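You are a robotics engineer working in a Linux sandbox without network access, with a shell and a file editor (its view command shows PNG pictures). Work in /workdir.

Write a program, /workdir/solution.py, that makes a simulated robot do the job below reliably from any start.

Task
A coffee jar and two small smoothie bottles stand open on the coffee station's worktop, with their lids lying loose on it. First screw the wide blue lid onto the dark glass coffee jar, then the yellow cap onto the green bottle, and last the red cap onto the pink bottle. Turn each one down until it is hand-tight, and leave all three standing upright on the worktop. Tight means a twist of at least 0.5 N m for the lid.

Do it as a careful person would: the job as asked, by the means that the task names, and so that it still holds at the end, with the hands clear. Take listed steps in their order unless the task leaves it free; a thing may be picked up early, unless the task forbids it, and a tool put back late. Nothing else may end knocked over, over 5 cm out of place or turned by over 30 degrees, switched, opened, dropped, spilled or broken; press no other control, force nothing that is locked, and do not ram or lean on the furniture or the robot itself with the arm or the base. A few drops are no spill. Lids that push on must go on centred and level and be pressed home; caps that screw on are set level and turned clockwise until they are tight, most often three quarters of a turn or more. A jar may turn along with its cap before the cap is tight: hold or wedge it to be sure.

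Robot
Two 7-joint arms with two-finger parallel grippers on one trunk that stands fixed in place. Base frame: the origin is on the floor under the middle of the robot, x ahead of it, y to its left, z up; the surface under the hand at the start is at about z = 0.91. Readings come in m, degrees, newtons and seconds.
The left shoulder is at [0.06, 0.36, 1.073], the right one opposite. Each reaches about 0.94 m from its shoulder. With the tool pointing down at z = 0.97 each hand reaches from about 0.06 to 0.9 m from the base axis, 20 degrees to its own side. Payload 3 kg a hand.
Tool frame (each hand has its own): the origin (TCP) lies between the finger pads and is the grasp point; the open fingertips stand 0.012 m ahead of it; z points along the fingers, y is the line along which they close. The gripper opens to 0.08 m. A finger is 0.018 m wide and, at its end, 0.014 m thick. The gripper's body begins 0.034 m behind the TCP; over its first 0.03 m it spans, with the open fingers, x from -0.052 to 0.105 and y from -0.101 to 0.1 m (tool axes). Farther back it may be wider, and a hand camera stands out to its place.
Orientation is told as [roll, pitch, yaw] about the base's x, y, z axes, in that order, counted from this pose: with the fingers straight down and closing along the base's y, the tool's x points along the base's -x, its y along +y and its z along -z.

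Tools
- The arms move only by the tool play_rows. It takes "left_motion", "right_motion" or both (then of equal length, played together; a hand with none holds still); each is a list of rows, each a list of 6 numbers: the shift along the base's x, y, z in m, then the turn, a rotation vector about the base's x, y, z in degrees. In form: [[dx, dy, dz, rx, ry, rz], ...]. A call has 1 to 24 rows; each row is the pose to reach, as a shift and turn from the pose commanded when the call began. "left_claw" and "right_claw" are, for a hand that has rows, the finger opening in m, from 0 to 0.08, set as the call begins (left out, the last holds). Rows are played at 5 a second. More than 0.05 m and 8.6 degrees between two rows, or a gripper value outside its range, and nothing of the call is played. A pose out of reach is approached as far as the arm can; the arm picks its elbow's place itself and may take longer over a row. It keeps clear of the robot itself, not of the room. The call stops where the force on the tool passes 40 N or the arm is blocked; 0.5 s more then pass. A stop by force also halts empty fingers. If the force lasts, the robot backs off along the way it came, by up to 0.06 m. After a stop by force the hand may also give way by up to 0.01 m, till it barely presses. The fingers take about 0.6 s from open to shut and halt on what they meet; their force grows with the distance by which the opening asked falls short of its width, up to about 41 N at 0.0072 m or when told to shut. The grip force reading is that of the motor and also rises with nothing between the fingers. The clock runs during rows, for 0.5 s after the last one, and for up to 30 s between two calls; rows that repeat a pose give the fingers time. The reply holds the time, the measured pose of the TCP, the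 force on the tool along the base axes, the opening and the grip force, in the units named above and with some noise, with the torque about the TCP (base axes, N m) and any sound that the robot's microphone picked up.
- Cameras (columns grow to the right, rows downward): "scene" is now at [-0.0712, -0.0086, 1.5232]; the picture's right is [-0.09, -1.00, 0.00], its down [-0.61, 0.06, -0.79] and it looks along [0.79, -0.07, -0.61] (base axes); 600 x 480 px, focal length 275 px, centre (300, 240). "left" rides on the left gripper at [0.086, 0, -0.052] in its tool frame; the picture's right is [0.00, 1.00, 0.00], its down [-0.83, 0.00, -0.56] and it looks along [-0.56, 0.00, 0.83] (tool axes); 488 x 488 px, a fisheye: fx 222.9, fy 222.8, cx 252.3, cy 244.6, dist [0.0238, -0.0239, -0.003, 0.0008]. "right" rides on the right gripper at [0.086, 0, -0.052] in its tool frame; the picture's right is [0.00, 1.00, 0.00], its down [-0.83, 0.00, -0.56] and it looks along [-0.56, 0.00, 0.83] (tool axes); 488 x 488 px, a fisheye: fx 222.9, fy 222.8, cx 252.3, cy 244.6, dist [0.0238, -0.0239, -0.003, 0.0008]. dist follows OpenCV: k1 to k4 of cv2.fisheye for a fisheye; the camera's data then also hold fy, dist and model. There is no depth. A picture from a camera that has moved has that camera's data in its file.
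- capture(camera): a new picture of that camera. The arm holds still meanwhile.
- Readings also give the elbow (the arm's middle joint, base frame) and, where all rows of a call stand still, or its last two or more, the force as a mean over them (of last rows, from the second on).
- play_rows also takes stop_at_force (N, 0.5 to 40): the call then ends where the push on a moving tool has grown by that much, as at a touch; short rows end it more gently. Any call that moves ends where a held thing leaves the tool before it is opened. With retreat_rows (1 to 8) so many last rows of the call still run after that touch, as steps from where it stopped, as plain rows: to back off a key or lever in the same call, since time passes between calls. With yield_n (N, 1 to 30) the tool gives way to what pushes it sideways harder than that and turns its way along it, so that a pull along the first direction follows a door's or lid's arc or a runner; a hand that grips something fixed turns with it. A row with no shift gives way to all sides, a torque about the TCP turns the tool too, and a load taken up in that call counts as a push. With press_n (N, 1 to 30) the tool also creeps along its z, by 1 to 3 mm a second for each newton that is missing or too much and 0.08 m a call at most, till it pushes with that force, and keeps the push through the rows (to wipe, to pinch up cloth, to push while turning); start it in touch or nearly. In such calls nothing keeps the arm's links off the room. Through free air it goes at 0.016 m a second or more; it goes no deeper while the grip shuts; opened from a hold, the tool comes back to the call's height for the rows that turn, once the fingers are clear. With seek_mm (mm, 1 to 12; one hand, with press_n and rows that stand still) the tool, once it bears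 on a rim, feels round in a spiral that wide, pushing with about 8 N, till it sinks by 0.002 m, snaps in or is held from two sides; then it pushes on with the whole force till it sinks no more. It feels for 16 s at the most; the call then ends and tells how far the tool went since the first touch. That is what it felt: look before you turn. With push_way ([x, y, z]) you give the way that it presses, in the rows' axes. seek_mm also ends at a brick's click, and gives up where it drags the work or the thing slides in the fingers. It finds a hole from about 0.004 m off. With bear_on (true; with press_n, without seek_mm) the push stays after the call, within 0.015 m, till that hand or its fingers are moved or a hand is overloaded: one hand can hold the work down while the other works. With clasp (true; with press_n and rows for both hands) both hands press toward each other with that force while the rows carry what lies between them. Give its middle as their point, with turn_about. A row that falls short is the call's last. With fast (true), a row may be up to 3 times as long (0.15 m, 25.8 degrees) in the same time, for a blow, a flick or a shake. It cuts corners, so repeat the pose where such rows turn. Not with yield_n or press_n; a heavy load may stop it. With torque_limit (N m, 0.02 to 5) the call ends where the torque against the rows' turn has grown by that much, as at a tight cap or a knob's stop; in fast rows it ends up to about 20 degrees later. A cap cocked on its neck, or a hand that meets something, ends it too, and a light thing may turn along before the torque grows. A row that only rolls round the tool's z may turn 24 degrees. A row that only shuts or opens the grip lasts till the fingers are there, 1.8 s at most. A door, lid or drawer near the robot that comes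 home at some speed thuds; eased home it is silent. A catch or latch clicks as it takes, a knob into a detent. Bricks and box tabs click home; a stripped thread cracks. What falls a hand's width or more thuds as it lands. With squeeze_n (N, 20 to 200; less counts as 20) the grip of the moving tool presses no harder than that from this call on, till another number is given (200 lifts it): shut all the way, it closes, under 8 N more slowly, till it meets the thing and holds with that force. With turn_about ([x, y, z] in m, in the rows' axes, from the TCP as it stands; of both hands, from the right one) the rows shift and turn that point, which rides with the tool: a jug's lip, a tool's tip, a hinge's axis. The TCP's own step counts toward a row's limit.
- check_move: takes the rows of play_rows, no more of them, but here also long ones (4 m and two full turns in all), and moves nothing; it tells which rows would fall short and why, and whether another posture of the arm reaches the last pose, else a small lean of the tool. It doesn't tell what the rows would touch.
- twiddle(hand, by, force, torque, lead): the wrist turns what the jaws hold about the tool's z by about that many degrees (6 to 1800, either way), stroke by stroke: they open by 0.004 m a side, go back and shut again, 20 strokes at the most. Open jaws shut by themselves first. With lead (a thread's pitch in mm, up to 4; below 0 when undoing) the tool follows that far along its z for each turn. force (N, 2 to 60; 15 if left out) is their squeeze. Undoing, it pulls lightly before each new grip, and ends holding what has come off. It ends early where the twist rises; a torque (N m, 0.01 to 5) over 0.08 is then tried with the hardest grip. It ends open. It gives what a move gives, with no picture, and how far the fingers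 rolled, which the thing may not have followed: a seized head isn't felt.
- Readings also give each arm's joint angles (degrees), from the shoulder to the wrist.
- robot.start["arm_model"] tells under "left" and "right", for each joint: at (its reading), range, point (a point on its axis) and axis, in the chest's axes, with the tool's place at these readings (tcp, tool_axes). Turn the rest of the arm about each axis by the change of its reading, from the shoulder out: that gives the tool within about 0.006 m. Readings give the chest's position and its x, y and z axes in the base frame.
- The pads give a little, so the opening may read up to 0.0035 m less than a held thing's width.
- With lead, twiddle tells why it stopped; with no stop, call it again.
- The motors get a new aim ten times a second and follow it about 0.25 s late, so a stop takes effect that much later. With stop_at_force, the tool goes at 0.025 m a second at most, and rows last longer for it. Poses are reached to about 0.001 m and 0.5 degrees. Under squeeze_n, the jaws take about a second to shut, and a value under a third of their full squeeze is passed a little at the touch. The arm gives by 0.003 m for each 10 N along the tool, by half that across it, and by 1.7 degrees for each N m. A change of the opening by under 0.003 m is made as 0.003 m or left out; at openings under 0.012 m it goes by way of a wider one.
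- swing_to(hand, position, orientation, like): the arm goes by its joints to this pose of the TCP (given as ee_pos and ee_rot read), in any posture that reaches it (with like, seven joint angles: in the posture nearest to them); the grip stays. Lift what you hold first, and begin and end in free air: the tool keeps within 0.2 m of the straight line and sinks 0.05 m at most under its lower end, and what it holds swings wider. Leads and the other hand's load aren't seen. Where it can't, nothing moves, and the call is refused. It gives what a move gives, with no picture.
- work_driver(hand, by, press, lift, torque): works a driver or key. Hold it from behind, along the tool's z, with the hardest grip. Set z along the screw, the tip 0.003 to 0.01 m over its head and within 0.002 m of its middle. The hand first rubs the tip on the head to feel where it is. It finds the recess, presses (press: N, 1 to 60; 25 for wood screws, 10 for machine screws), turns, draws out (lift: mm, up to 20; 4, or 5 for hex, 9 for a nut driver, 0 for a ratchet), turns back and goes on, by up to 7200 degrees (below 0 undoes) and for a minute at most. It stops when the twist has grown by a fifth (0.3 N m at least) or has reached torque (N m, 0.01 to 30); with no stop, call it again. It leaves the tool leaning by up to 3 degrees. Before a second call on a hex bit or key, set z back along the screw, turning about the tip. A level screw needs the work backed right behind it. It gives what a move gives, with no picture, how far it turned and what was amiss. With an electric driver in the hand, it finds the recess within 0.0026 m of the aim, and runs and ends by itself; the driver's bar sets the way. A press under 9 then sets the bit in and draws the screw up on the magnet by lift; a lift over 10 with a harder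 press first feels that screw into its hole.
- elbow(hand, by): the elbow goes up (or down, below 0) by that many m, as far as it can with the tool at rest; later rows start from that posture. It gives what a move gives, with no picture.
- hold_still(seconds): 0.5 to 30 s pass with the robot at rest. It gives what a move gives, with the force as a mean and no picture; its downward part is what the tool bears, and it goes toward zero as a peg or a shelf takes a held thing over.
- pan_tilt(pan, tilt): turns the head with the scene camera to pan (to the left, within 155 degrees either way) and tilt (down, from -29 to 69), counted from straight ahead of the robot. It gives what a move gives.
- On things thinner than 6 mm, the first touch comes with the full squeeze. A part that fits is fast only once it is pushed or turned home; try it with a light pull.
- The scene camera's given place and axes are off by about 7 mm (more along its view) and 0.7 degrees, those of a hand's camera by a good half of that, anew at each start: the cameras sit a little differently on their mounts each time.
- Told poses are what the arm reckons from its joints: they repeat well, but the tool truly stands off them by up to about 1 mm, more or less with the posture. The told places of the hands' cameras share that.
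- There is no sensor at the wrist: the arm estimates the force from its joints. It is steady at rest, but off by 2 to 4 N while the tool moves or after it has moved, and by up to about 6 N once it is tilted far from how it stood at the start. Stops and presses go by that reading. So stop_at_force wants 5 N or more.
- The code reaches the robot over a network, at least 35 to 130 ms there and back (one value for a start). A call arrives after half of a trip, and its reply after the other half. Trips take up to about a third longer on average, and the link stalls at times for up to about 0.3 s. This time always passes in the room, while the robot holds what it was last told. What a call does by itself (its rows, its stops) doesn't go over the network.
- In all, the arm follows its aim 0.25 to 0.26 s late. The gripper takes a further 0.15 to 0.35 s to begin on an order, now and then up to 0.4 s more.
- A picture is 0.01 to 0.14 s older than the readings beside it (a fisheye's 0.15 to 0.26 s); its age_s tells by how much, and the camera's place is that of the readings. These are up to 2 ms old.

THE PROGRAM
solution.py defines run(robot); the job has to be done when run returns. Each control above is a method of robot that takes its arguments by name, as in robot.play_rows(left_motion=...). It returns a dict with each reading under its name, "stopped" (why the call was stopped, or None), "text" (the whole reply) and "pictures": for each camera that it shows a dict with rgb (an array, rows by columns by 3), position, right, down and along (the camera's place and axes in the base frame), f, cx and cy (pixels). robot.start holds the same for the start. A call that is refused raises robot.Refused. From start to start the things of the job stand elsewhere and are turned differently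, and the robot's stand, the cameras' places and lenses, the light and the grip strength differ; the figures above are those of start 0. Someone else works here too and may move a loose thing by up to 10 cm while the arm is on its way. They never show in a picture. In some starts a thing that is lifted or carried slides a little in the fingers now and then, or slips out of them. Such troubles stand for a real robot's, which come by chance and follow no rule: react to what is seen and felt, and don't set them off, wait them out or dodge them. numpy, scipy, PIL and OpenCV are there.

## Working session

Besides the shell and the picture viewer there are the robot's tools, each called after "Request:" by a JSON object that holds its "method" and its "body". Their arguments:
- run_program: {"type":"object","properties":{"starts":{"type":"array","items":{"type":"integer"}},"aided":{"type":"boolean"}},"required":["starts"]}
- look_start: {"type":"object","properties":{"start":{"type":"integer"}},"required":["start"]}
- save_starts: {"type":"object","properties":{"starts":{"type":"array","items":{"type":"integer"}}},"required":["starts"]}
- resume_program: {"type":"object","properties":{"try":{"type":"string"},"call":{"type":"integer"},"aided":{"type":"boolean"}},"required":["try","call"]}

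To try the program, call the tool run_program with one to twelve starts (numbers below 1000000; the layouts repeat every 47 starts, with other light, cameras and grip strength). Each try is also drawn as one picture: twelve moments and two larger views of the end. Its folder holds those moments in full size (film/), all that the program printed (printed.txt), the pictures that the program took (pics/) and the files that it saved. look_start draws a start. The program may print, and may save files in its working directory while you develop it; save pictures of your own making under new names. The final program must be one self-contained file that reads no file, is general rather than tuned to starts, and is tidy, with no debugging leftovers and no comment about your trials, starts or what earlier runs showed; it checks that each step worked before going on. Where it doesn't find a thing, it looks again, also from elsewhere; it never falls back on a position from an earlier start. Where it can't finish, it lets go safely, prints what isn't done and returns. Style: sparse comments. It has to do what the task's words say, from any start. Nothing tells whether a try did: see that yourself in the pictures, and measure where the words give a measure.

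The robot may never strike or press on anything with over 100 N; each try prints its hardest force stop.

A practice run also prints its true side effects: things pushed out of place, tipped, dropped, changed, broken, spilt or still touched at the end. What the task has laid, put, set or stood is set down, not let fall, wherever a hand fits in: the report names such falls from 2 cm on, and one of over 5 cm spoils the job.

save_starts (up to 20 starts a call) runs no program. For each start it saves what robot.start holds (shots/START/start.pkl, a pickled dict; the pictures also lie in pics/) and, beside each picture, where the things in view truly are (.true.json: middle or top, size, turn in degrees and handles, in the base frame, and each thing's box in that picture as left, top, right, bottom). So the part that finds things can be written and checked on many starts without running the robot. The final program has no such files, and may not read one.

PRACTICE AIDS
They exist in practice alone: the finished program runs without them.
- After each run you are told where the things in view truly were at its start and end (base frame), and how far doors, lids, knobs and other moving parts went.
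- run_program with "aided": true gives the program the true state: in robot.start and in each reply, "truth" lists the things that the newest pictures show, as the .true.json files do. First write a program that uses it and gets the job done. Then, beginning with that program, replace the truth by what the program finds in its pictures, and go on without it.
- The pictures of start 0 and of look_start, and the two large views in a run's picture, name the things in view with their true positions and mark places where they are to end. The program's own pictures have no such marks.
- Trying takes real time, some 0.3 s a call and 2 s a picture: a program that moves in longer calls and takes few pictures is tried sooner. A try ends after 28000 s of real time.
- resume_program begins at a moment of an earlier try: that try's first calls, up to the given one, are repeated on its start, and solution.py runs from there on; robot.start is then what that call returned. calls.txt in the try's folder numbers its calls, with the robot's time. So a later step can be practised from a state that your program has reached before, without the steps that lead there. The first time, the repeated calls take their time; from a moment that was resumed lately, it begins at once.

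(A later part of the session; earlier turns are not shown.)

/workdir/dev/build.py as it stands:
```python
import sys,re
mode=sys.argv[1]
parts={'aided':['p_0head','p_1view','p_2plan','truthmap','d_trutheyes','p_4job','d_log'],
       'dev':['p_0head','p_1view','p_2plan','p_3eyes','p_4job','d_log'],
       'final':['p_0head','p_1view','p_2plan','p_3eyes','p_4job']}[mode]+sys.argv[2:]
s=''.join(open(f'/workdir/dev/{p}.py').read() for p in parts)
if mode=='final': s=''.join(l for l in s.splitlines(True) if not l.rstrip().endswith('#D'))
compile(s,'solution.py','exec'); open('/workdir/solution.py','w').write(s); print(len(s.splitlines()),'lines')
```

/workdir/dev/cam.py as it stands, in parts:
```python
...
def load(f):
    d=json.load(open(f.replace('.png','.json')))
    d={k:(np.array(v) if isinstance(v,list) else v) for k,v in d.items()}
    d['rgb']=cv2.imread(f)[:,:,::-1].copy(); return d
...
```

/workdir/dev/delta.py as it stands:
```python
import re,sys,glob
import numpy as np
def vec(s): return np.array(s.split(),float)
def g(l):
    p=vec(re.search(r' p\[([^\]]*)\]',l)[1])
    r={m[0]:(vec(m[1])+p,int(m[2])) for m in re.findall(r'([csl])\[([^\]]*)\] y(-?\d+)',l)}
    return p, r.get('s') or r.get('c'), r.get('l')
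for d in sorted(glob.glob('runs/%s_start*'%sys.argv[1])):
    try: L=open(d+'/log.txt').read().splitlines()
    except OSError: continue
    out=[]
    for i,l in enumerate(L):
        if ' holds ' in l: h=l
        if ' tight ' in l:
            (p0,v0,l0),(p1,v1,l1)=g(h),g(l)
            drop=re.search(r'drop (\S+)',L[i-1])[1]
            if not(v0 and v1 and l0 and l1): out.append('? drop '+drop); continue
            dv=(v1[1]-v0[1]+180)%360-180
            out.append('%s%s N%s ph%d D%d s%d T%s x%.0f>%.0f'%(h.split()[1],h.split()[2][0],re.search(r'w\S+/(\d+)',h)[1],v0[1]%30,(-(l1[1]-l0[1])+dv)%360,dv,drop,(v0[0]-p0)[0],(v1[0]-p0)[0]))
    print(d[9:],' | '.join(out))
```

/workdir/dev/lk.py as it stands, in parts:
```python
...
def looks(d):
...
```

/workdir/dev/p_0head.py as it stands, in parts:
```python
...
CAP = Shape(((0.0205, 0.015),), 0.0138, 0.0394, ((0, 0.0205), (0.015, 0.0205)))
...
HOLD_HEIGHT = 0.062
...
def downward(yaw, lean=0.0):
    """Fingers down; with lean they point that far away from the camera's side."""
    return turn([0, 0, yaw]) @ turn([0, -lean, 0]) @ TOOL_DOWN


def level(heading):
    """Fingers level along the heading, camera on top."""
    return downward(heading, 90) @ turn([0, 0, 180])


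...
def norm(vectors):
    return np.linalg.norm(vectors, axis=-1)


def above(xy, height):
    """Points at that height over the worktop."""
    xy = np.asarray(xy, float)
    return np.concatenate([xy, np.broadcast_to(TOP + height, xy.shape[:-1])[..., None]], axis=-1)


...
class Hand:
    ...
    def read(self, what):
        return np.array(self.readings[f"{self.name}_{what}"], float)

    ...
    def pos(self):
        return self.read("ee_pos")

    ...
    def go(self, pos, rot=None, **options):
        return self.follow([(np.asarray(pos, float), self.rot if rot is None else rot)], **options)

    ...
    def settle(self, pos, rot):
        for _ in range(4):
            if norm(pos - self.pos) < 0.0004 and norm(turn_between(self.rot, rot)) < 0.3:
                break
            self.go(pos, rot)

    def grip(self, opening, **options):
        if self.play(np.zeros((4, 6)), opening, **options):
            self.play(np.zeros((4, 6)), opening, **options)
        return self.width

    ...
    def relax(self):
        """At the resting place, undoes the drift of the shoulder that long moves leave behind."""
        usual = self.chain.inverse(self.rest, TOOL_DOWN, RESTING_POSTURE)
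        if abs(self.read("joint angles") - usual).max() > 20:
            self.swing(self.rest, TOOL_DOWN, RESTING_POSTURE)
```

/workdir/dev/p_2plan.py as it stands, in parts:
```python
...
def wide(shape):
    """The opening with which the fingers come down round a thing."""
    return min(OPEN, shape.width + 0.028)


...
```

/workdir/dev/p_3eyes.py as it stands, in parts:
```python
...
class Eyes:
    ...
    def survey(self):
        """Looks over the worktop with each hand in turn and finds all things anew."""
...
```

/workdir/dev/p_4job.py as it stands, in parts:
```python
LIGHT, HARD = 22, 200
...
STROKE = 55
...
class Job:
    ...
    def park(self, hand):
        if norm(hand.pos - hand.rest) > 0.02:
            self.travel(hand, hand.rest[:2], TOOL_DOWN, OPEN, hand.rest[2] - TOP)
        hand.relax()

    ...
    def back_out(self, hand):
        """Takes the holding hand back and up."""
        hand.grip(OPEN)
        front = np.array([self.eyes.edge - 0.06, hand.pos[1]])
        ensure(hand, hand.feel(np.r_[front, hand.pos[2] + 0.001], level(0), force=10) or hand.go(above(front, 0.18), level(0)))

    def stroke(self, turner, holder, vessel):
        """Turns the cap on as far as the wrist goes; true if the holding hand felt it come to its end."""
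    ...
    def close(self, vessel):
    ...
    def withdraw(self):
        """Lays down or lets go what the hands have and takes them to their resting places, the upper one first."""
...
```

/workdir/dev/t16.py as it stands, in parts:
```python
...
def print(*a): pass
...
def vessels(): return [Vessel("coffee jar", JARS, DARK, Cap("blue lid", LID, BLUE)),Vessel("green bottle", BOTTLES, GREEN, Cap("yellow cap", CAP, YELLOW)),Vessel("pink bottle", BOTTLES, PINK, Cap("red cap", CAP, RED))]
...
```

```bash
cd /workdir; cat dev/lk.py; python - <<'EOF'
import pickle, numpy as np
for d in ('runs/027_start0',):
  f=open(d+'/looks.pkl','rb'); i=0
  while True:
    try: l=pickle.load(f)
    except EOFError: break
    o='right' if l['cam']=='left' else 'left'
    if i%3==0: print(i, o, np.round(l['rd'][o+'_ee_pos'],2), np.round(l['rd'][o+'_joint angles']).astype(int), '| active', np.round(l['rd'][l['cam']+'_joint angles']).astype(int))
    i+=1
EOF
```

```text
exec(open('/workdir/dev/vt.py').read())
for f in ('p_2plan','p_3eyes'): exec(open(f'/workdir/dev/{f}.py').read())
def looks(d):
    V=[]
    with open(d+'/looks.pkl','rb') as f:
        while True:
            try: v=pickle.load(f)
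            except EOFError: break
            v['pic']['rgb']=cv2.imdecode(v['pic']['rgb'],1)
            w=View(v['pic'],v['mount'],FakeHand(v['rd'],v['cam'])); w.rd,w.truth,w.cam,w.things=v['rd'],v['truth'],v['cam'],v['things']; w.pos=np.array(v['rd'][v['cam']+'_ee_pos']); V.append(w)
    return V
def crop(v,p,half=60,sc=2):
    c=np.round(v.pixels(np.array(p))).astype(int); im=np.pad(v.rgb,((half,half),(half,half),(0,0)))
    return cv2.resize(gam(im[c[1]:c[1]+2*half,c[0]:c[0]+2*half]),None,fx=sc,fy=sc,interpolation=cv2.INTER_CUBIC)
0 right [ 0.45 -0.45  1.25] [ -2 -28  -8 120  -4  88  -9] | active [ 15   4 -13  90   1  86 -68]
3 right [ 0.45 -0.45  1.25] [ -2 -28  -8 120  -4  88  -9] | active [ 48 -13 -10 117 -13  64  42]
6 left [0.45 0.45 1.25] [ 30 -34 -30 120 -17  90   4] | active [ 16  20   1  71   0  89 -83]
9 left [0.45 0.45 1.25] [ 30 -34 -30 120 -17  90   4] | active [ 28   2 -17  89   1 110   1]
12 right [ 0.45 -0.45  1.25] [ 22 -32 -26 120 -13  89   0] | active [42 11 -9 98  2 72 32]
15 left [0.45 0.45 1.25] [ 24 -33 -27 120 -15  89   1] | active [ 47  12 -14  96   3  72  77]
18 left [0.45 0.45 1.25] [ 24 -33 -27 120 -14  89   1] | active [ 29  -2 -14 113   0  69  45]
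21 right [ 0.45 -0.45  1.25] [ 21 -32 -25 120 -13  89  -1] | active [  28   -6   31  144 -112   68  -36]
24 right [ 0.45 -0.45  1.25] [ 33 -36 -33 120 -19  91   5] | active [25 44  6 47 -4 90 30]
27 right [ 0.45 -0.45  1.25] [ 33 -36 -33 120 -19  91   5] | active [27 10  6 99 -1 71 78]
30 right [ 0.45 -0.45  1.25] [ 33 -36 -33 120 -19  91   5] | active [ 40  25   0  77   0  78 101]
33 right [ 0.45 -0.45  1.25] [ 33 -36 -32 120 -18  91   5] | active [ 44  13 -35  84   8  86 -91]
36 right [ 0.45 -0.45  1.25] [ 33 -36 -32 120 -18  91   5] | active [ 73 -10 -59  96  -7 109   5]
39 left [0.45 0.45 1.25] [ 53 -45 -43 119 -29  96  16] | active [ 76  22 -64  86  20  85  36]
42 right [ 0.45 -0.45  1.25] [ 67 -56 -46 117 -38 104  25] | active [ 67  12 -37  99   7  72  73]
45 right [ 0.45 -0.45  1.25] [ 67 -56 -46 117 -38 104  25] | active [ 52  10 -21  99   4  72 -74]
48 right [ 0.45 -0.45  1.25] [ 65 -54 -46 117 -37 103  24] | active [ 69   2 -62  94   1  85 -64]
51 right [ 0.45 -0.45  1.25] [ 65 -54 -46 117 -37 103  24] | active [ 142   34 -115  114   26   69   19]
54 left [0.45 0.45 1.25] [ 122   34 -148  120   17   91  -30] | active [150 -49 -90  70 -50 103 -55]
57 left [0.45 0.45 1.25] [ 122   35 -148  120   17   91  -30] | active [123 -44 -74  89 -30 118  38]
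60 right [ 0.45 -0.45  1.25] [ 80 -67 -46 115 -47 114  35] | active [ 96  30 -78  97  30  78 -16]
63 right [ 0.45 -0.45  1.25] [ 80 -67 -46 115 -47 114  35] | active [ 82  55 -62  77  49  75  19]
66 left [0.45 0.45 1.25] [ 121   35 -147  120   18   91  -33] | active [  31   -3   30  141 -112   70  -37]
69 right [ 0.45 -0.45  1.25] [  5 -29 -13 120  -6  88  -6] | active [ 79  43 -68  74  39  87  61]
72 right [ 0.45 -0.45  1.25] [  5 -29 -13 120  -6  88  -6] | active [ 66  31 -43  76  21  81 -81]
75 right [ 0.45 -0.45  1.25] [  5 -29 -13 120  -6  88  -6] | active [ 74  38 -58  74  32  84  19]
78 right [ 0.45 -0.45  1.25] [  8 -29 -16 120  -8  88  -6] | active [ 62  30 -36  76  17  80  26]
81 left [0.45 0.45 1.25] [ 46 -41 -40 119 -25  95  12] | active [29 14 10 93 -3 72 39]
```

```bash
cd /workdir; sed -i 's/usual).max() > 20:/usual).max() > 30:/' dev/p_0head.py; cat > dev/x9.py <<'EOF'


def _run(robot):
    job = Job(robot); v = job.vessels[2]; rng = np.random.default_rng(int(robot.start['left_ee_pos'][0] * 1e4))
    class Done(Exception): pass
    hands = []
    real = job.let_go
    def first(turner, holder, vessel):
        hands[:] = turner, holder
        real(turner, holder, vessel)
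        raise Done
    job.let_go = first
    for _ in range(4):
        try:
            job.withdraw(); job.eyes.survey(); job.close(v)
        except Setback as e: print('Looking again:', e)
        except Done: break
    u, h = hands
    def B():
        T = [t for t in robot.capture(camera=h.name)['truth'] if t['name'] == 'smoothie bottle' and norm(t['centre'][:2] - u.pos[:2]) < .04][0]
        return np.array(T['centre'][:2]), T['yaw'], T['tilt']
    z = v.shape.grip
    for n in range(38):
        xy, yaw, tilt = B()
        if tilt > 2: print('TILTED'); break
        u.settle(above(xy, z), downward(30)); u.grip(0, squeeze_n=LIGHT)
        u.go(u.pos, downward(rng.uniform(0, 30))); u.grip(wide(CAP))
        xy, yaw, tilt = B()
        back = rng.choice([-0.003, 0.002, 0.007])
        h.settle(above(xy - [back, 0] + rng.normal(0, 0.0005, 2), HOLD_HEIGHT), level(0))
        w0 = h.grip(0, squeeze_n=HARD); xy0, yaw0, _ = B(); p0 = h.pos
        u.settle(above(xy + rng.normal(0, 0.001, 2), z), downward(STROKE)); u.grip(0, squeeze_n=HARD)
        v.turned = 0
        ok = job.stroke(u, h, v)
        xy1, yaw1, _ = B()
        print('CYC %d back %.0f ph %d slip %d w %.1f>%.1f x %.1f>%.1f turned %d ok %d N %.0f' % (n, back * 1000, yaw0 % 30, (yaw1 - yaw0 + 180) % 360 - 180, w0 * 1000, h.width * 1000, (xy0 - p0[:2])[0] * 1000, (xy1 - h.pos[:2])[0] * 1000, v.turned, ok, h.read('grasp_force')))
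        u.settle(above(xy, z), downward(STROKE))
        real(u, h, v)
        xy2, _, t2 = B(); print('AFTER', ((xy2 - xy1) * 1000).round(), t2)
    job.park(u); job.back_out(h); job.withdraw()
EOF
python dev/build.py dev x9
```

```text
1377 lines
```

Request:
{"method": "run_program", "body": {"starts": [15,16,18,19,21,22,23,24,26,27], "aided": true}}

```text
start 15: the program ran to its end; ended at 1341 s after 1110 calls; force stops 0; side effects: none; picture: runs/037_start15/film.png
truly, at the start (base frame, m): coffee jar middle [0.826, -0.211, 0.991], turned -34.0 degrees; smoothie bottle middle [0.602, -0.075, 0.984], turned 78.0 degrees; smoothie bottle middle [0.774, 0.074, 0.984], turned -79.0 degrees; slice of bread middle [0.676, 0.261, 0.923]; side plate middle [0.675, 0.26, 0.92], turned 90.0 degrees; lid middle [0.63, 0.05, 0.917], turned 90.0 degrees; lid middle [0.64, -0.27, 0.923], turned 90.0 degrees; pod coffee brewer lid middle [0.916, 0.195, 1.156], turned to -0.0 degrees (shut 0.0, open 100.0); coffee pod middle [0.69, 0.38, 0.928], turned -90.0 degrees; lid middle [0.63, -0.14, 0.917], turned 90.0 degrees; coffee pod middle [0.67, 0.44, 0.928], turned -90.0 degrees
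truly, at the end (base frame, m): coffee jar middle [0.826, -0.211, 0.991], turned -34.0 degrees; smoothie bottle middle [0.602, -0.075, 0.984], turned 78.0 degrees; smoothie bottle middle [0.598, 0.221, 0.984], turned -178.0 degrees; lid middle [0.598, 0.221, 1.054], turned 170.0 degrees; slice of bread middle [0.691, 0.284, 0.923]; side plate middle [0.691, 0.284, 0.92], turned 76.0 degrees; coffee pod middle [0.69, 0.383, 0.928], turned -88.0 degrees; coffee pod middle [0.67, 0.44, 0.928], turned -90.0 degrees; top coffee station drawer middle [0.812, 0.18, 0.787], slid to 0.0 (shut 0.0, open 0.475); toaster browning dial middle [0.857, 0.37, 0.948], turned to 100.0 degrees (shut 0.0, open 250.0); sugar bowl lid middle [0.835, -0.025, 0.986], turned 90.0 degrees; sugar bowl middle [0.835, -0.025, 0.942], turned 90.0 degrees; toaster cancel button middle [0.861, 0.43, 0.948], slid to -0.0 (shut 0.0, open 0.002); pod coffee brewer lid middle [0.916, 0.195, 1.156], turned to -0.0 degrees (shut 0.0, open 100.0); second coffee station drawer middle [0.812, 0.18, 0.641], slid to 0.0 (shut 0.0, open 0.475); toaster lever middle [0.967, 0.4, 1.036], slid to -0.0 (shut 0.0, open 0.076)
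truly, parts that move: pod coffee brewer lid turns from 0 (shut) to 100 (open) degrees: -0 at the start, -0 to -0 on the way, -0 at the end; toaster browning dial turns from 0 (shut) to 250 (open) degrees: 100 at the start, 100 to 100 on the way, 100 at the end; toaster lever slides from 0 (shut) to 76 (open) mm: -0 at the start, -0 to -0 on the way, -0 at the end; toaster cancel button slides from 0 (shut) to 2 (open) mm: -0 at the start, -0 to -0 on the way, -0 at the end; pod coffee brewer power button slides from 0 (shut) to 3 (open) mm: -0 at the start, -0 to -0 on the way, -0 at the end; pod coffee brewer brew button slides from 0 (shut) to 3 (open) mm: -0 at the start, -0 to -0 on the way, -0 at the end; kettle lid turns from 0 (shut) to 82 (open) degrees: -0 at the start, -0 to -0 on the way, -0 at the end; kettle switch turns from 0 (shut) to 14 (open) degrees: 0 at the start, 0 to 0 on the way, 0 at the end
CRASH Stuck('the pink bottle clings to the right hand') [('run', 1333), ('_run', 1375), ('let_go', 1168)]

start 16: the program ran to its end; ended at 719 s after 551 calls; force stops 1, the hardest at 42 N; side effects: smoothie bottle is still touched; picture: runs/037_start16/film.png
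truly, at the start (base frame, m): coffee jar middle [0.765, -0.177, 0.991], turned 163.0 degrees; smoothie bottle middle [0.702, -0.001, 0.984], turned -168.0 degrees; smoothie bottle middle [0.727, 0.107, 0.984], turned -24.0 degrees; lid middle [0.64, -0.27, 0.923], turned 90.0 degrees; lid middle [0.63, -0.14, 0.917], turned 90.0 degrees; lid middle [0.63, 0.05, 0.917], turned 90.0 degrees; slice of bread middle [0.676, 0.26, 0.923]; side plate middle [0.675, 0.26, 0.92], turned 90.0 degrees
truly, at the end (base frame, m): coffee jar middle [0.765, -0.177, 0.991], turned 163.0 degrees; smoothie bottle middle [0.745, -0.056, 0.984], turned -167.0 degrees; smoothie bottle middle [0.626, -0.087, 0.986], turned -150.0 degrees; lid middle [0.63, -0.14, 0.917], turned 90.0 degrees; lid middle [0.627, -0.093, 1.055], turned 150.0 degrees; lid middle [0.64, -0.27, 0.923], turned 90.0 degrees; sugar bowl lid middle [0.835, -0.025, 0.986], turned 90.0 degrees; sugar bowl middle [0.835, -0.025, 0.942], turned 90.0 degrees; slice of bread middle [0.676, 0.26, 0.923]; side plate middle [0.675, 0.26, 0.92], turned 90.0 degrees; kettle base middle [0.986, -0.162, 0.921], turned -90.0 degrees; kettle middle [0.986, -0.193, 1.024], turned -90.0 degrees; top coffee station drawer middle [0.813, 0.179, 0.787], slid to 0.0 (shut 0.0, open 0.475); kettle lid middle [0.987, -0.165, 1.125], turned to -0.0 degrees (shut 0.0, open 82.0); pod coffee brewer lid middle [0.916, 0.195, 1.156], turned to -0.0 degrees (shut 0.0, open 100.0); brewer water tank middle [1.039, 0.068, 1.007], turned 90.0 degrees
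truly, parts that move: pod coffee brewer lid turns from 0 (shut) to 100 (open) degrees: -0 at the start, -0 to -0 on the way, -0 at the end; toaster browning dial turns from 0 (shut) to 250 (open) degrees: 100 at the start, 100 to 100 on the way, 100 at the end; toaster lever slides from 0 (shut) to 76 (open) mm: -0 at the start, -0 to -0 on the way, -0 at the end; pod coffee brewer power button slides from 0 (shut) to 3 (open) mm: -0 at the start, -0 to -0 on the way, -0 at the end; pod coffee brewer brew button slides from 0 (shut) to 3 (open) mm: -0 at the start, -0 to -0 on the way, -0 at the end; toaster cancel button slides from 0 (shut) to 2 (open) mm: -0 at the start, -0 to -0 on the way, -0 at the end; kettle lid turns from 0 (shut) to 82 (open) degrees: -0 at the start, -0 to -0 on the way, -0 at the end; kettle switch turns from 0 (shut) to 14 (open) degrees: 0 at the start, 0 to 0 on the way, 0 at the end
Looking again: the left hand was stopped: stopped in row 4 (left hand): the held thing left the tool; the commanded pose is now the measured one
CRASH Setback('the left hand was stopped: the arm fell short') [('_run', 1375), ('let_go', 1167), ('park', 985), ('travel', 977), ('ensure', 952)]

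start 18: the program ran to its end; ended at 725 s after 594 calls; force stops 1, the hardest at 42 N; side effects: smoothie bottle is still touched; picture: runs/037_start18/film.png
truly, at the start (base frame, m): coffee jar middle [0.853, -0.214, 0.991], turned 135.0 degrees; smoothie bottle middle [0.686, -0.004, 0.984], turned -178.0 degrees; smoothie bottle middle [0.755, 0.116, 0.984], turned -88.0 degrees; lid middle [0.69, -0.22, 0.923], turned 90.0 degrees; lid middle [0.68, 0.1, 0.917], turned 90.0 degrees; lid middle [0.68, -0.09, 0.917], turned 90.0 degrees; slice of bread middle [0.725, 0.311, 0.923]; side plate middle [0.725, 0.31, 0.92], turned 90.0 degrees; coffee pod middle [0.74, 0.43, 0.928], turned -90.0 degrees; coffee pod middle [0.72, 0.49, 0.928], turned -90.0 degrees; pod coffee brewer lid middle [0.966, 0.245, 1.156], turned to -0.0 degrees (shut 0.0, open 100.0)
truly, at the end (base frame, m): coffee jar middle [0.853, -0.214, 0.991], turned 135.0 degrees; smoothie bottle middle [0.686, -0.004, 0.984], turned -178.0 degrees; smoothie bottle middle [0.66, 0.224, 0.984], turned 59.0 degrees; lid middle [0.66, 0.224, 1.054], turned 56.0 degrees; slice of bread middle [0.739, 0.327, 0.923]; side plate middle [0.738, 0.327, 0.92], turned 87.0 degrees; coffee pod middle [0.74, 0.43, 0.928], turned -90.0 degrees; coffee pod middle [0.72, 0.49, 0.928], turned -90.0 degrees; top coffee station drawer middle [0.862, 0.23, 0.787], slid to 0.0 (shut 0.0, open 0.475); pod coffee brewer lid middle [0.966, 0.245, 1.156], turned to -0.0 degrees (shut 0.0, open 100.0); sugar bowl lid middle [0.885, 0.025, 0.986], turned 90.0 degrees; toaster browning dial middle [0.907, 0.42, 0.948], turned to 100.0 degrees (shut 0.0, open 250.0); sugar bowl middle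 [0.885, 0.025, 0.942], turned 90.0 degrees; lid middle [0.68, -0.09, 0.917], turned 90.0 degrees; toaster cancel button middle [0.911, 0.48, 0.948], slid to -0.0 (shut 0.0, open 0.002); second coffee station drawer middle [0.862, 0.23, 0.641], slid to 0.0 (shut 0.0, open 0.475)
truly, parts that move: pod coffee brewer lid turns from 0 (shut) to 100 (open) degrees: -0 at the start, -0 to -0 on the way, -0 at the end; toaster browning dial turns from 0 (shut) to 250 (open) degrees: 100 at the start, 100 to 100 on the way, 100 at the end; toaster lever slides from 0 (shut) to 76 (open) mm: -0 at the start, -0 to -0 on the way, -0 at the end; toaster cancel button slides from 0 (shut) to 2 (open) mm: -0 at the start, -0 to -0 on the way, -0 at the end; pod coffee brewer power button slides from 0 (shut) to 3 (open) mm: -0 at the start, -0 to -0 on the way, -0 at the end; pod coffee brewer brew button slides from 0 (shut) to 3 (open) mm: -0 at the start, -0 to -0 on the way, -0 at the end; kettle lid turns from 0 (shut) to 82 (open) degrees: -0 at the start, -0 to -0 on the way, -0 at the end; kettle switch turns from 0 (shut) to 14 (open) degrees: 0 at the start, 0 to 0 on the way, 0 at the end
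CRASH Setback('the left hand was stopped: the arm fell short') [('_run', 1375), ('let_go', 1167), ('park', 985), ('travel', 977), ('ensure', 952)]

start 19: the program ran to its end; ended at 2241 s after 1979 calls; force stops 1, the hardest at 41 N; side effects: none; picture: runs/037_start19/film.png
truly, at the start (base frame, m): coffee jar middle [0.796, -0.243, 0.991], turned 6.0 degrees; smoothie bottle middle [0.656, -0.037, 0.984], turned -90.0 degrees; smoothie bottle middle [0.755, 0.129, 0.984], turned -70.0 degrees; slice of bread middle [0.676, 0.261, 0.923]; side plate middle [0.675, 0.26, 0.92], turned 90.0 degrees; pod coffee brewer lid middle [0.916, 0.195, 1.156], turned to -0.0 degrees (shut 0.0, open 100.0); coffee pod middle [0.69, 0.38, 0.928], turned -90.0 degrees; lid middle [0.63, 0.05, 0.917], turned 90.0 degrees; coffee pod middle [0.67, 0.44, 0.928], turned -90.0 degrees; lid middle [0.64, -0.27, 0.923], turned 90.0 degrees; toaster browning dial middle [0.857, 0.37, 0.948], turned to 100.0 degrees (shut 0.0, open 250.0); lid middle [0.63, -0.14, 0.917], turned 90.0 degrees; pod coffee brewer power button middle [1.016, 0.235, 1.147], slid to -0.0 (shut 0.0, open 0.003); sugar bowl lid middle [0.835, -0.025, 0.986], turned 90.0 degrees
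truly, at the end (base frame, m): coffee jar middle [0.796, -0.243, 0.991], turned 6.0 degrees; smoothie bottle middle [0.732, -0.073, 0.984], turned -90.0 degrees; smoothie bottle middle [0.589, -0.061, 0.984], turned 92.0 degrees; lid middle [0.589, -0.061, 1.054], turned 101.0 degrees; lid middle [0.63, -0.14, 0.917], turned 90.0 degrees; lid middle [0.64, -0.27, 0.923], turned 90.0 degrees; sugar bowl lid middle [0.835, -0.025, 0.986], turned 90.0 degrees; sugar bowl middle [0.835, -0.025, 0.942], turned 90.0 degrees; kettle switch middle [0.89, -0.217, 0.948], turned to 0.0 degrees (shut 0.0, open 14.0); slice of bread middle [0.676, 0.261, 0.923]; side plate middle [0.675, 0.26, 0.92], turned 90.0 degrees; top coffee station drawer middle [0.812, 0.18, 0.787], slid to 0.0 (shut 0.0, open 0.475); coffee pod middle [0.67, 0.44, 0.928], turned -90.0 degrees; coffee pod middle [0.69, 0.38, 0.928], turned -90.0 degrees; kettle base middle [0.986, -0.162, 0.921], turned -90.0 degrees; kettle middle [0.986, -0.193, 1.024], turned -90.0 degrees
truly, parts that move: pod coffee brewer lid turns from 0 (shut) to 100 (open) degrees: -0 at the start, -0 to -0 on the way, -0 at the end; toaster browning dial turns from 0 (shut) to 250 (open) degrees: 100 at the start, 100 to 100 on the way, 100 at the end; pod coffee brewer power button slides from 0 (shut) to 3 (open) mm: -0 at the start, -0 to -0 on the way, -0 at the end; toaster lever slides from 0 (shut) to 76 (open) mm: -0 at the start, -0 to -0 on the way, -0 at the end; toaster cancel button slides from 0 (shut) to 2 (open) mm: -0 at the start, -0 to -0 on the way, -0 at the end; kettle lid turns from 0 (shut) to 82 (open) degrees: -0 at the start, -0 to -0 on the way, -0 at the end; kettle switch turns from 0 (shut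) to 14 (open) degrees: 0 at the start, 0 to 0 on the way, 0 at the end; pod coffee brewer brew button slides from 0 (shut) to 3 (open) mm: -0 at the start, -0 to -0 on the way, -0 at the end
CRASH Stuck('the pink bottle clings to the right hand') [('run', 1333), ('_run', 1375), ('let_go', 1168)]

start 21: the program ran to its end; ended at 1932 s after 1638 calls; force stops 0; side effects: smoothie bottle was pushed out of place; smoothie bottle is still touched; smoothie bottle/cap is still touched; picture: runs/037_start21/film.png
truly, at the start (base frame, m): coffee jar middle [0.767, -0.175, 0.991], turned -83.0 degrees; smoothie bottle middle [0.602, 0.0, 0.984], turned -84.0 degrees; smoothie bottle middle [0.736, 0.115, 0.984], turned -143.0 degrees; lid middle [0.64, -0.22, 0.923], turned 90.0 degrees; pod coffee brewer lid middle [0.916, 0.245, 1.156], turned to -0.0 degrees (shut 0.0, open 100.0); lid middle [0.63, -0.09, 0.917], turned 90.0 degrees; slice of bread middle [0.676, 0.31, 0.923]; side plate middle [0.675, 0.31, 0.92], turned 90.0 degrees; kettle switch middle [0.889, -0.167, 0.948], turned to 0.0 degrees (shut 0.0, open 14.0); lid middle [0.63, 0.1, 0.917], turned 90.0 degrees; kettle lid middle [0.987, -0.115, 1.125], turned to -0.0 degrees (shut 0.0, open 82.0); coffee pod middle [0.69, 0.43, 0.928], turned -90.0 degrees; sugar bowl lid middle [0.835, 0.025, 0.986], turned 90.0 degrees; kettle middle [0.986, -0.143, 1.024], turned -90.0 degrees; pod coffee brewer brew button middle [1.016, 0.205, 1.147], slid to -0.0 (shut 0.0, open 0.003); pod coffee brewer power button middle [1.016, 0.285, 1.147], slid to -0.0 (shut 0.0, open 0.003)
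truly, at the end (base frame, m): coffee jar middle [0.767, -0.175, 0.991], turned -83.0 degrees; smoothie bottle middle [0.602, 0.0, 0.984], turned -84.0 degrees; smoothie bottle middle [0.541, 0.227, 0.981], turned -117.0 degrees; lid middle [0.51, 0.227, 1.044], turned -71.0 degrees; slice of bread middle [0.68, 0.321, 0.923]; side plate middle [0.68, 0.321, 0.92], turned 82.0 degrees; coffee pod middle [0.69, 0.43, 0.928], turned -90.0 degrees; coffee pod middle [0.67, 0.49, 0.928], turned -90.0 degrees; top coffee station drawer middle [0.813, 0.229, 0.787], slid to 0.0 (shut 0.0, open 0.475); sugar bowl lid middle [0.835, 0.025, 0.986], turned 90.0 degrees; sugar bowl middle [0.835, 0.025, 0.942], turned 90.0 degrees; toaster browning dial middle [0.858, 0.42, 0.948], turned to 100.0 degrees (shut 0.0, open 250.0); pod coffee brewer lid middle [0.916, 0.245, 1.156], turned to -0.0 degrees (shut 0.0, open 100.0); toaster cancel button middle [0.861, 0.48, 0.948], slid to -0.0 (shut 0.0, open 0.002); second coffee station drawer middle [0.813, 0.229, 0.641], slid to 0.0 (shut 0.0, open 0.475)
truly, parts that move: pod coffee brewer lid turns from 0 (shut) to 100 (open) degrees: -0 at the start, -0 to -0 on the way, -0 at the end; kettle switch turns from 0 (shut) to 14 (open) degrees: 0 at the start, 0 to 0 on the way, 0 at the end; kettle lid turns from 0 (shut) to 82 (open) degrees: -0 at the start, -0 to -0 on the way, -0 at the end; pod coffee brewer brew button slides from 0 (shut) to 3 (open) mm: -0 at the start, -0 to -0 on the way, -0 at the end; pod coffee brewer power button slides from 0 (shut) to 3 (open) mm: -0 at the start, -0 to -0 on the way, -0 at the end; toaster browning dial turns from 0 (shut) to 250 (open) degrees: 100 at the start, 100 to 100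 on the way, 100 at the end; toaster lever slides from 0 (shut) to 76 (open) mm: -0 at the start, -0 to -0 on the way, -0 at the end; toaster cancel button slides from 0 (shut) to 2 (open) mm: -0 at the start, -0 to -0 on the way, -0 at the end
CRASH Setback('the red cap is not well between the fingers') [('run', 1333), ('_run', 1375), ('let_go', 1151), ('grasp', 1016)]

start 22: the program ran to its end; ended at 488 s after 379 calls; force stops 1, the hardest at 44 N; side effects: none; picture: runs/037_start22/film.png
truly, at the start (base frame, m): coffee jar middle [0.696, -0.142, 0.991], turned 13.0 degrees; smoothie bottle middle [0.596, 0.016, 0.984], turned -69.0 degrees; smoothie bottle middle [0.749, 0.152, 0.984], turned -35.0 degrees; lid middle [0.59, -0.22, 0.923], turned 90.0 degrees; lid middle [0.58, -0.09, 0.917], turned 90.0 degrees; kettle switch middle [0.839, -0.167, 0.948], turned to 0.0 degrees (shut 0.0, open 14.0); lid middle [0.58, 0.1, 0.917], turned 90.0 degrees; kettle lid middle [0.937, -0.115, 1.125], turned to -0.0 degrees (shut 0.0, open 82.0); slice of bread middle [0.626, 0.31, 0.923]; side plate middle [0.625, 0.31, 0.92], turned 90.0 degrees
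truly, at the end (base frame, m): coffee jar middle [0.696, -0.142, 0.991], turned 13.0 degrees; smoothie bottle middle [0.704, -0.019, 0.984], turned -69.0 degrees; smoothie bottle middle [0.566, -0.031, 0.984], turned -89.0 degrees; lid middle [0.566, -0.031, 1.054], turned -114.0 degrees; lid middle [0.584, -0.106, 0.917], turned 98.0 degrees; lid middle [0.59, -0.22, 0.923], turned 90.0 degrees; sugar bowl lid middle [0.785, 0.025, 0.986], turned 90.0 degrees; sugar bowl middle [0.785, 0.025, 0.942], turned 90.0 degrees; kettle switch middle [0.839, -0.167, 0.948], turned to 0.0 degrees (shut 0.0, open 14.0); slice of bread middle [0.626, 0.31, 0.923]; side plate middle [0.625, 0.31, 0.92], turned 90.0 degrees; coffee pod middle [0.62, 0.49, 0.928], turned -90.0 degrees; top coffee station drawer middle [0.763, 0.229, 0.787], slid to 0.0 (shut 0.0, open 0.475); coffee pod middle [0.64, 0.43, 0.928], turned -90.0 degrees; kettle base middle [0.936, -0.112, 0.921], turned -90.0 degrees; kettle middle [0.936, -0.143, 1.024], turned -90.0 degrees
truly, parts that move: kettle switch turns from 0 (shut) to 14 (open) degrees: 0 at the start, 0 to 0 on the way, 0 at the end; kettle lid turns from 0 (shut) to 82 (open) degrees: -0 at the start, -0 to -0 on the way, -0 at the end; pod coffee brewer lid turns from 0 (shut) to 100 (open) degrees: -0 at the start, -0 to -0 on the way, -0 at the end; pod coffee brewer power button slides from 0 (shut) to 3 (open) mm: -0 at the start, -0 to -0 on the way, -0 at the end; toaster browning dial turns from 0 (shut) to 250 (open) degrees: 100 at the start, 100 to 100 on the way, 100 at the end; toaster lever slides from 0 (shut) to 76 (open) mm: -0 at the start, -0 to -0 on the way, -0 at the end; pod coffee brewer brew button slides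 from 0 (shut) to 3 (open) mm: -0 at the start, -0 to -0 on the way, -0 at the end; toaster cancel button slides from 0 (shut) to 2 (open) mm: -0 at the start, -0 to -0 on the way, -0 at the end
CRASH Stuck('the pink bottle clings to the right hand') [('run', 1333), ('_run', 1375), ('let_go', 1168)]

start 23: the program ran to its end; ended at 417 s after 315 calls; force stops 2, the hardest at 42 N; side effects: smoothie bottle is still touched; picture: runs/037_start23/film.png
truly, at the start (base frame, m): coffee jar middle [0.695, -0.188, 0.991], turned -159.0 degrees; smoothie bottle middle [0.59, -0.048, 0.984], turned -129.0 degrees; smoothie bottle middle [0.749, 0.239, 0.984], turned 84.0 degrees; lid middle [0.58, 0.05, 0.917], turned 90.0 degrees; pod coffee brewer lid middle [0.866, 0.195, 1.156], turned to -0.0 degrees (shut 0.0, open 100.0); slice of bread middle [0.626, 0.26, 0.923]; side plate middle [0.625, 0.26, 0.92], turned 90.0 degrees; lid middle [0.59, -0.27, 0.923], turned 90.0 degrees; sugar bowl lid middle [0.785, -0.025, 0.986], turned 90.0 degrees; lid middle [0.58, -0.14, 0.917], turned 90.0 degrees; coffee pod middle [0.64, 0.38, 0.928], turned -90.0 degrees; sugar bowl middle [0.785, -0.025, 0.942], turned 90.0 degrees; pod coffee brewer brew button middle [0.966, 0.155, 1.147], slid to -0.0 (shut 0.0, open 0.003); coffee pod middle [0.62, 0.44, 0.928], turned -90.0 degrees; pod coffee brewer power button middle [0.966, 0.235, 1.147], slid to -0.0 (shut 0.0, open 0.003); toaster browning dial middle [0.808, 0.37, 0.948], turned to 100.0 degrees (shut 0.0, open 250.0)
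truly, at the end (base frame, m): coffee jar middle [0.695, -0.188, 0.991], turned -159.0 degrees; smoothie bottle middle [0.59, -0.048, 0.984], turned -129.0 degrees; smoothie bottle middle [0.552, 0.18, 0.984], turned 59.0 degrees; lid middle [0.552, 0.179, 1.054], turned -114.0 degrees; slice of bread middle [0.634, 0.276, 0.923]; side plate middle [0.634, 0.276, 0.92], turned 84.0 degrees; coffee pod middle [0.64, 0.38, 0.928], turned -90.0 degrees; coffee pod middle [0.62, 0.44, 0.928], turned -90.0 degrees; top coffee station drawer middle [0.763, 0.179, 0.787], slid to 0.0 (shut 0.0, open 0.475); toaster browning dial middle [0.808, 0.37, 0.948], turned to 100.0 degrees (shut 0.0, open 250.0); pod coffee brewer lid middle [0.866, 0.195, 1.156], turned to -0.0 degrees (shut 0.0, open 100.0); sugar bowl lid middle [0.785, -0.025, 0.986], turned 90.0 degrees; sugar bowl middle [0.785, -0.025, 0.942], turned 90.0 degrees; lid middle [0.58, -0.14, 0.917], turned 90.0 degrees; toaster cancel button middle [0.811, 0.43, 0.948], slid to -0.0 (shut 0.0, open 0.002); second coffee station drawer middle [0.763, 0.179, 0.641], slid to 0.0 (shut 0.0, open 0.475)
truly, parts that move: pod coffee brewer lid turns from 0 (shut) to 100 (open) degrees: -0 at the start, -0 to -0 on the way, -0 at the end; pod coffee brewer brew button slides from 0 (shut) to 3 (open) mm: -0 at the start, -0 to -0 on the way, -0 at the end; pod coffee brewer power button slides from 0 (shut) to 3 (open) mm: -0 at the start, -0 to -0 on the way, -0 at the end; toaster browning dial turns from 0 (shut) to 250 (open) degrees: 100 at the start, 100 to 100 on the way, 100 at the end; toaster lever slides from 0 (shut) to 76 (open) mm: -0 at the start, -0 to -0 on the way, -0 at the end; toaster cancel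 button slides from 0 (shut) to 2 (open) mm: -0 at the start, -0 to -0 on the way, -0 at the end; kettle lid turns from 0 (shut) to 82 (open) degrees: -0 at the start, -0 to -0 on the way, -0 at the end; kettle switch turns from 0 (shut) to 14 (open) degrees: 0 at the start, 0 to 0 on the way, 0 at the end
CRASH Setback('the left hand was stopped: the arm fell short') [('_run', 1375), ('let_go', 1167), ('park', 985), ('travel', 977), ('ensure', 952)]

start 24: the program ran to its end; ended at 973 s after 825 calls; force stops 0; side effects: smoothie bottle is still touched; picture: runs/037_start24/film.png
truly, at the start (base frame, m): coffee jar middle [0.765, -0.232, 0.991], turned 110.0 degrees; smoothie bottle middle [0.645, -0.108, 0.984], turned -176.0 degrees; smoothie bottle middle [0.661, 0.03, 0.984], turned -36.0 degrees; pod coffee brewer lid middle [0.866, 0.245, 1.156], turned to -0.0 degrees (shut 0.0, open 100.0); lid middle [0.58, 0.1, 0.917], turned 90.0 degrees; lid middle [0.59, -0.22, 0.923], turned 90.0 degrees; sugar bowl lid middle [0.785, 0.025, 0.986], turned 90.0 degrees; slice of bread middle [0.626, 0.31, 0.923]; side plate middle [0.625, 0.31, 0.92], turned 90.0 degrees; lid middle [0.58, -0.09, 0.917], turned 90.0 degrees; sugar bowl middle [0.785, 0.025, 0.942], turned 90.0 degrees; pod coffee brewer brew button middle [0.966, 0.205, 1.147], slid to -0.0 (shut 0.0, open 0.003)
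truly, at the end (base frame, m): coffee jar middle [0.765, -0.232, 0.991], turned 110.0 degrees; smoothie bottle middle [0.645, -0.108, 0.984], turned -176.0 degrees; smoothie bottle middle [0.544, -0.021, 0.985], turned -91.0 degrees; lid middle [0.54, -0.021, 1.055], turned -115.0 degrees; lid middle [0.58, -0.09, 0.917], turned 90.0 degrees; lid middle [0.59, -0.22, 0.923], turned 90.0 degrees; sugar bowl lid middle [0.785, 0.025, 0.986], turned 90.0 degrees; sugar bowl middle [0.785, 0.025, 0.942], turned 90.0 degrees; kettle switch middle [0.839, -0.167, 0.948], turned to 0.0 degrees (shut 0.0, open 14.0); slice of bread middle [0.626, 0.31, 0.923]; side plate middle [0.625, 0.31, 0.92], turned 90.0 degrees; top coffee station drawer middle [0.763, 0.229, 0.787], slid to 0.0 (shut 0.0, open 0.475); kettle lid middle [0.937, -0.115, 1.125], turned to -0.0 degrees (shut 0.0, open 82.0); kettle middle [0.936, -0.143, 1.024], turned -90.0 degrees; kettle base middle [0.936, -0.112, 0.921], turned -90.0 degrees; pod coffee brewer lid middle [0.866, 0.245, 1.156], turned to -0.0 degrees (shut 0.0, open 100.0)
truly, parts that move: pod coffee brewer lid turns from 0 (shut) to 100 (open) degrees: -0 at the start, -0 to -0 on the way, -0 at the end; pod coffee brewer brew button slides from 0 (shut) to 3 (open) mm: -0 at the start, -0 to -0 on the way, -0 at the end; pod coffee brewer power button slides from 0 (shut) to 3 (open) mm: -0 at the start, -0 to -0 on the way, -0 at the end; toaster browning dial turns from 0 (shut) to 250 (open) degrees: 100 at the start, 100 to 100 on the way, 100 at the end; toaster lever slides from 0 (shut) to 76 (open) mm: -0 at the start, -0 to -0 on the way, -0 at the end; toaster cancel button slides from 0 (shut) to 2 (open) mm: -0 at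 the start, -0 to -0 on the way, -0 at the end; kettle lid turns from 0 (shut) to 82 (open) degrees: -0 at the start, -0 to -0 on the way, -0 at the end; kettle switch turns from 0 (shut) to 14 (open) degrees: 0 at the start, 0 to 0 on the way, 0 at the end
CRASH Setback('the left hand was stopped: stopped in row 2 (left hand): the held thing left the tool; the commanded pose is now the measured one') [('run', 1333), ('_run', 1371), ('stroke', 1183), ('ensure', 952)]

start 26: the program ran to its end; ended at 2288 s after 2001 calls; force stops 1, the hardest at 42 N; side effects: smoothie bottle is still touched; picture: runs/037_start26/film.png
truly, at the start (base frame, m): coffee jar middle [0.818, -0.161, 0.991], turned -52.0 degrees; smoothie bottle middle [0.761, 0.01, 0.984], turned -25.0 degrees; smoothie bottle middle [0.791, 0.168, 0.984], turned 62.0 degrees; lid middle [0.68, 0.1, 0.917], turned 90.0 degrees; lid middle [0.69, -0.22, 0.923], turned 90.0 degrees; slice of bread middle [0.725, 0.311, 0.923]; side plate middle [0.725, 0.31, 0.92], turned 90.0 degrees; lid middle [0.68, -0.09, 0.917], turned 90.0 degrees
truly, at the end (base frame, m): coffee jar middle [0.818, -0.161, 0.991], turned -52.0 degrees; smoothie bottle middle [0.761, 0.01, 0.984], turned -25.0 degrees; smoothie bottle middle [0.626, 0.244, 0.985], turned -149.0 degrees; lid middle [0.627, 0.248, 1.055], turned 43.0 degrees; slice of bread middle [0.735, 0.328, 0.923]; side plate middle [0.735, 0.328, 0.92], turned 81.0 degrees; coffee pod middle [0.74, 0.43, 0.928], turned -90.0 degrees; coffee pod middle [0.72, 0.49, 0.928], turned -90.0 degrees; top coffee station drawer middle [0.862, 0.23, 0.787], slid to 0.0 (shut 0.0, open 0.475); toaster browning dial middle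 [0.907, 0.42, 0.948], turned to 100.0 degrees (shut 0.0, open 250.0); pod coffee brewer lid middle [0.966, 0.245, 1.156], turned to -0.0 degrees (shut 0.0, open 100.0); sugar bowl lid middle [0.885, 0.025, 0.986], turned 90.0 degrees; sugar bowl middle [0.885, 0.025, 0.942], turned 90.0 degrees; lid middle [0.68, -0.09, 0.917], turned 90.0 degrees; toaster cancel button middle [0.911, 0.48, 0.948], slid to -0.0 (shut 0.0, open 0.002); second coffee station drawer middle [0.862, 0.23, 0.641], slid to 0.0 (shut 0.0, open 0.475)
truly, parts that move: pod coffee brewer lid turns from 0 (shut) to 100 (open) degrees: -0 at the start, -0 to -0 on the way, -0 at the end; toaster browning dial turns from 0 (shut) to 250 (open) degrees: 100 at the start, 100 to 100 on the way, 100 at the end; toaster lever slides from 0 (shut) to 76 (open) mm: -0 at the start, -0 to -0 on the way, -0 at the end; toaster cancel button slides from 0 (shut) to 2 (open) mm: -0 at the start, -0 to -0 on the way, -0 at the end; pod coffee brewer power button slides from 0 (shut) to 3 (open) mm: -0 at the start, -0 to -0 on the way, -0 at the end; pod coffee brewer brew button slides from 0 (shut) to 3 (open) mm: -0 at the start, -0 to -0 on the way, -0 at the end; kettle lid turns from 0 (shut) to 82 (open) degrees: -0 at the start, -0 to -0 on the way, -0 at the end; kettle switch turns from 0 (shut) to 14 (open) degrees: 0 at the start, 0 to 0 on the way, 0 at the end
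CRASH Setback('the left hand was stopped: the arm fell short') [('_run', 1375), ('let_go', 1167), ('park', 985), ('travel', 977), ('ensure', 952)]

start 27: the program ran to its end; ended at 800 s after 651 calls; force stops 0; side effects: smoothie bottle is still touched; picture: runs/037_start27/film.png
truly, at the start (base frame, m): coffee jar middle [0.816, -0.213, 0.991], turned 79.0 degrees; smoothie bottle middle [0.708, -0.002, 0.984], turned 164.0 degrees; smoothie bottle middle [0.745, 0.124, 0.984], turned -131.0 degrees; lid middle [0.64, -0.27, 0.923], turned 90.0 degrees; lid middle [0.63, -0.14, 0.917], turned 90.0 degrees; lid middle [0.63, 0.05, 0.917], turned 90.0 degrees; slice of bread middle [0.676, 0.26, 0.923]; side plate middle [0.675, 0.26, 0.92], turned 90.0 degrees
truly, at the end (base frame, m): coffee jar middle [0.816, -0.213, 0.991], turned 79.0 degrees; smoothie bottle middle [0.743, -0.053, 0.984], turned 164.0 degrees; smoothie bottle middle [0.622, -0.078, 0.985], turned 60.0 degrees; lid middle [0.623, -0.075, 1.055], turned 72.0 degrees; lid middle [0.633, -0.16, 0.917], turned 90.0 degrees; lid middle [0.64, -0.27, 0.923], turned 90.0 degrees; sugar bowl lid middle [0.835, -0.025, 0.986], turned 90.0 degrees; sugar bowl middle [0.835, -0.025, 0.942], turned 90.0 degrees; kettle switch middle [0.889, -0.217, 0.948], turned to 0.0 degrees (shut 0.0, open 14.0); slice of bread middle [0.676, 0.26, 0.923]; side plate middle [0.675, 0.26, 0.92], turned 90.0 degrees; top coffee station drawer middle [0.813, 0.179, 0.787], slid to 0.0 (shut 0.0, open 0.475); kettle lid middle [0.987, -0.165, 1.125], turned to -0.0 degrees (shut 0.0, open 82.0); kettle base middle [0.986, -0.162, 0.921], turned -90.0 degrees; kettle middle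 [0.986, -0.193, 1.024], turned -90.0 degrees; pod coffee brewer lid middle [0.916, 0.195, 1.156], turned to -0.0 degrees (shut 0.0, open 100.0)
truly, parts that move: pod coffee brewer lid turns from 0 (shut) to 100 (open) degrees: -0 at the start, -0 to -0 on the way, -0 at the end; toaster browning dial turns from 0 (shut) to 250 (open) degrees: 100 at the start, 100 to 100 on the way, 100 at the end; toaster lever slides from 0 (shut) to 76 (open) mm: -0 at the start, -0 to -0 on the way, -0 at the end; toaster cancel button slides from 0 (shut) to 2 (open) mm: -0 at the start, -0 to -0 on the way, -0 at the end; pod coffee brewer power button slides from 0 (shut) to 3 (open) mm: -0 at the start, -0 to -0 on the way, -0 at the end; kettle lid turns from 0 (shut) to 82 (open) degrees: -0 at the start, -0 to -0 on the way, -0 at the end; pod coffee brewer brew button slides from 0 (shut) to 3 (open) mm: -0 at the start, -0 to -0 on the way, -0 at the end; kettle switch turns from 0 (shut) to 14 (open) degrees: 0 at the start, 0 to 0 on the way, 0 at the end
CRASH Setback('the left hand was stopped: the arm fell short') [('_run', 1375), ('let_go', 1167), ('park', 985), ('travel', 977), ('ensure', 952)]
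```

```bash
cd /workdir
cat > dev/cyc.py <<'EOF'
import re,sys,glob
rows=[]
for d in sorted(glob.glob('runs/%s_start*'%sys.argv[1])):
    L=open(d+'/log.txt').read().splitlines(); cur=None; n=0
    for i,l in enumerate(L):
        if l.startswith('CYC') or ' tight ' in l:
            cur=dict(d=d[14:],l=l if l.startswith('CYC') else 'FIRST '+l[:20],cl=0,pull=None,drop=re.search(r'drop (\S+)',L[i-1])[1] if 'drop' in L[i-1] else '?',after=None); rows.append(cur)
        elif cur and 'CLING' in l: cur['cl']+=1
        elif cur and 'opened pull' in l: cur['pull']=float(re.search(r'pull (\S+)',l)[1])
        elif cur and l.startswith('AFTER'): cur['after']=l[6:]
if __name__=='__main__':
    print(len(rows))
    for r in rows:
        if r['cl'] or abs(r['pull'] or 0)>4: print(r['d'],r['l'],'drop',r['drop'],'pull',r['pull'],'CL',r['cl'],r['after'])
    import collections
    for key,f in (('back',lambda l:l.split()[3]),('ph',lambda l:int(float(l.split()[5]))//3*3)):
        c=collections.defaultdict(lambda:[0,0])
        for r in rows:
            if r['l'].startswith('CYC'): k=f(r['l']); c[k][0]+=r['cl']>0; c[k][1]+=1
        print(key,sorted(c.items()))
EOF
python dev/cyc.py 037; python dev/delta.py 037
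```

```text
178
15 CYC 8 back 2 ph 4 slip -16 w 54.1>54.1 x 1.4>0.9 turned 49 ok 1 N 27 drop 1.04 pull 11.8 CL 6 [-5 4] 1
15 CYC 19 back -3 ph 0 slip -3 w 54.1>55.0 x -2.7>-3.8 turned 52 ok 1 N 27 drop 0.84 pull 10.9 CL 8 None
16 CYC 4 back -3 ph 4 slip -6 w 53.3>55.4 x -3.7>-5.4 turned 111 ok 0 N 36 drop 0.08 pull -14.1 CL 8 None
18 CYC 2 back 2 ph 28 slip -5 w 53.0>54.2 x 2.3>-1.6 turned 31 ok 1 N 43 drop 1.32 pull 9.8 CL 7 [11 -15] 0
18 CYC 6 back 2 ph 16 slip 10 w 51.6>54.5 x 1.7>-3.5 turned 19 ok 1 N 43 drop 1.78 pull 10.5 CL 8 None
19 CYC 23 back 2 ph 28 slip -10 w 53.6>53.8 x 2.1>1.0 turned 31 ok 1 N 32 drop 1.02 pull 10.9 CL 7 [-3 -13] 0
19 CYC 37 back -3 ph 1 slip -3 w 53.6>54.7 x -3.8>-3.3 turned 40 ok 1 N 32 drop 1.01 pull 11.5 CL 8 None
21 CYC 10 back 2 ph 28 slip -5 w 53.5>54.5 x 2.4>-2.0 turned 47 ok 1 N 39 drop 0.99 pull 11.3 CL 5 [-6 -13] 0
21 CYC 11 back 2 ph 25 slip -2 w 53.5>54.7 x 1.9>-2.1 turned 25 ok 1 N 38 drop 0.98 pull 11.7 CL 7 [1 -9] 1
22 CYC 1 back 2 ph 20 slip 4 w 52.6>54.3 x 1.0>-2.5 turned 31 ok 1 N 37 drop 1.03 pull 11.7 CL 8 None
23 CYC 0 back 2 ph 21 slip 0 w 52.8>54.4 x 1.2>-1.5 turned 31 ok 1 N 41 drop 1.05 pull 12.2 CL 8 None
26 CYC 8 back 2 ph 19 slip 2 w 52.6>54.3 x 1.0>-0.8 turned 31 ok 1 N 35 drop 0.78 pull 13.1 CL 7 [2 -9] 0
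26 CYC 23 back 2 ph 25 slip -2 w 53.5>54.6 x 1.7>-2.3 turned 34 ok 1 N 35 drop 0.81 pull 12.1 CL 7 [2 -18] 0
26 CYC 37 back 2 ph 22 slip 1 w 53.0>54.6 x 2.0>-2.1 turned 28 ok 1 N 35 drop 0.88 pull 12.2 CL 8 None
27 CYC 8 back -3 ph 26 slip -13 w 53.2>52.2 x -3.2>-6.4 turned 28 ok 1 N 39 drop 1.05 pull -4.2 CL 0 [1 -2] 0
27 CYC 9 back 2 ph 1 slip -7 w 53.3>54.5 x 1.2>-2.1 turned 25 ok 1 N 44 drop 1.14 pull 9.5 CL 8 None
back [('-3', [3, 61]), ('2', [12, 57]), ('7', [0, 50])]
ph [(0, [3, 13]), (3, [2, 20]), (6, [0, 14]), (9, [0, 15]), (12, [0, 17]), (15, [1, 28]), (18, [2, 22]), (21, [2, 12]), (24, [2, 15]), (27, [3, 12])]
start15 rp N27 ph12 D268 s0 T0.92 x2>2
start16 rp N36 ph8 D270 s0 T0.81 x2>2
start18 rp N42 ph3 D269 s-2 T1.11 x3>1
start19 rp N31 ph19 D271 s-4 T0.88 x-0>-0
start21 rp N39 ph10 D263 s0 T0.87 x-1>0
start22 rp N37 ph24 D263 s-9 T0.79 x1>0
start23 rp N41 ph23 D270 s-8 T1.35 x-3>-1
start24 rp N38 ph23 D270 s-8 T0.81 x2>0
start26 rp N34 ph4 D263 s-4 T0.99 x2>0
start27 rp N44 ph19 D271 s-3 T0.99 x2>1
```

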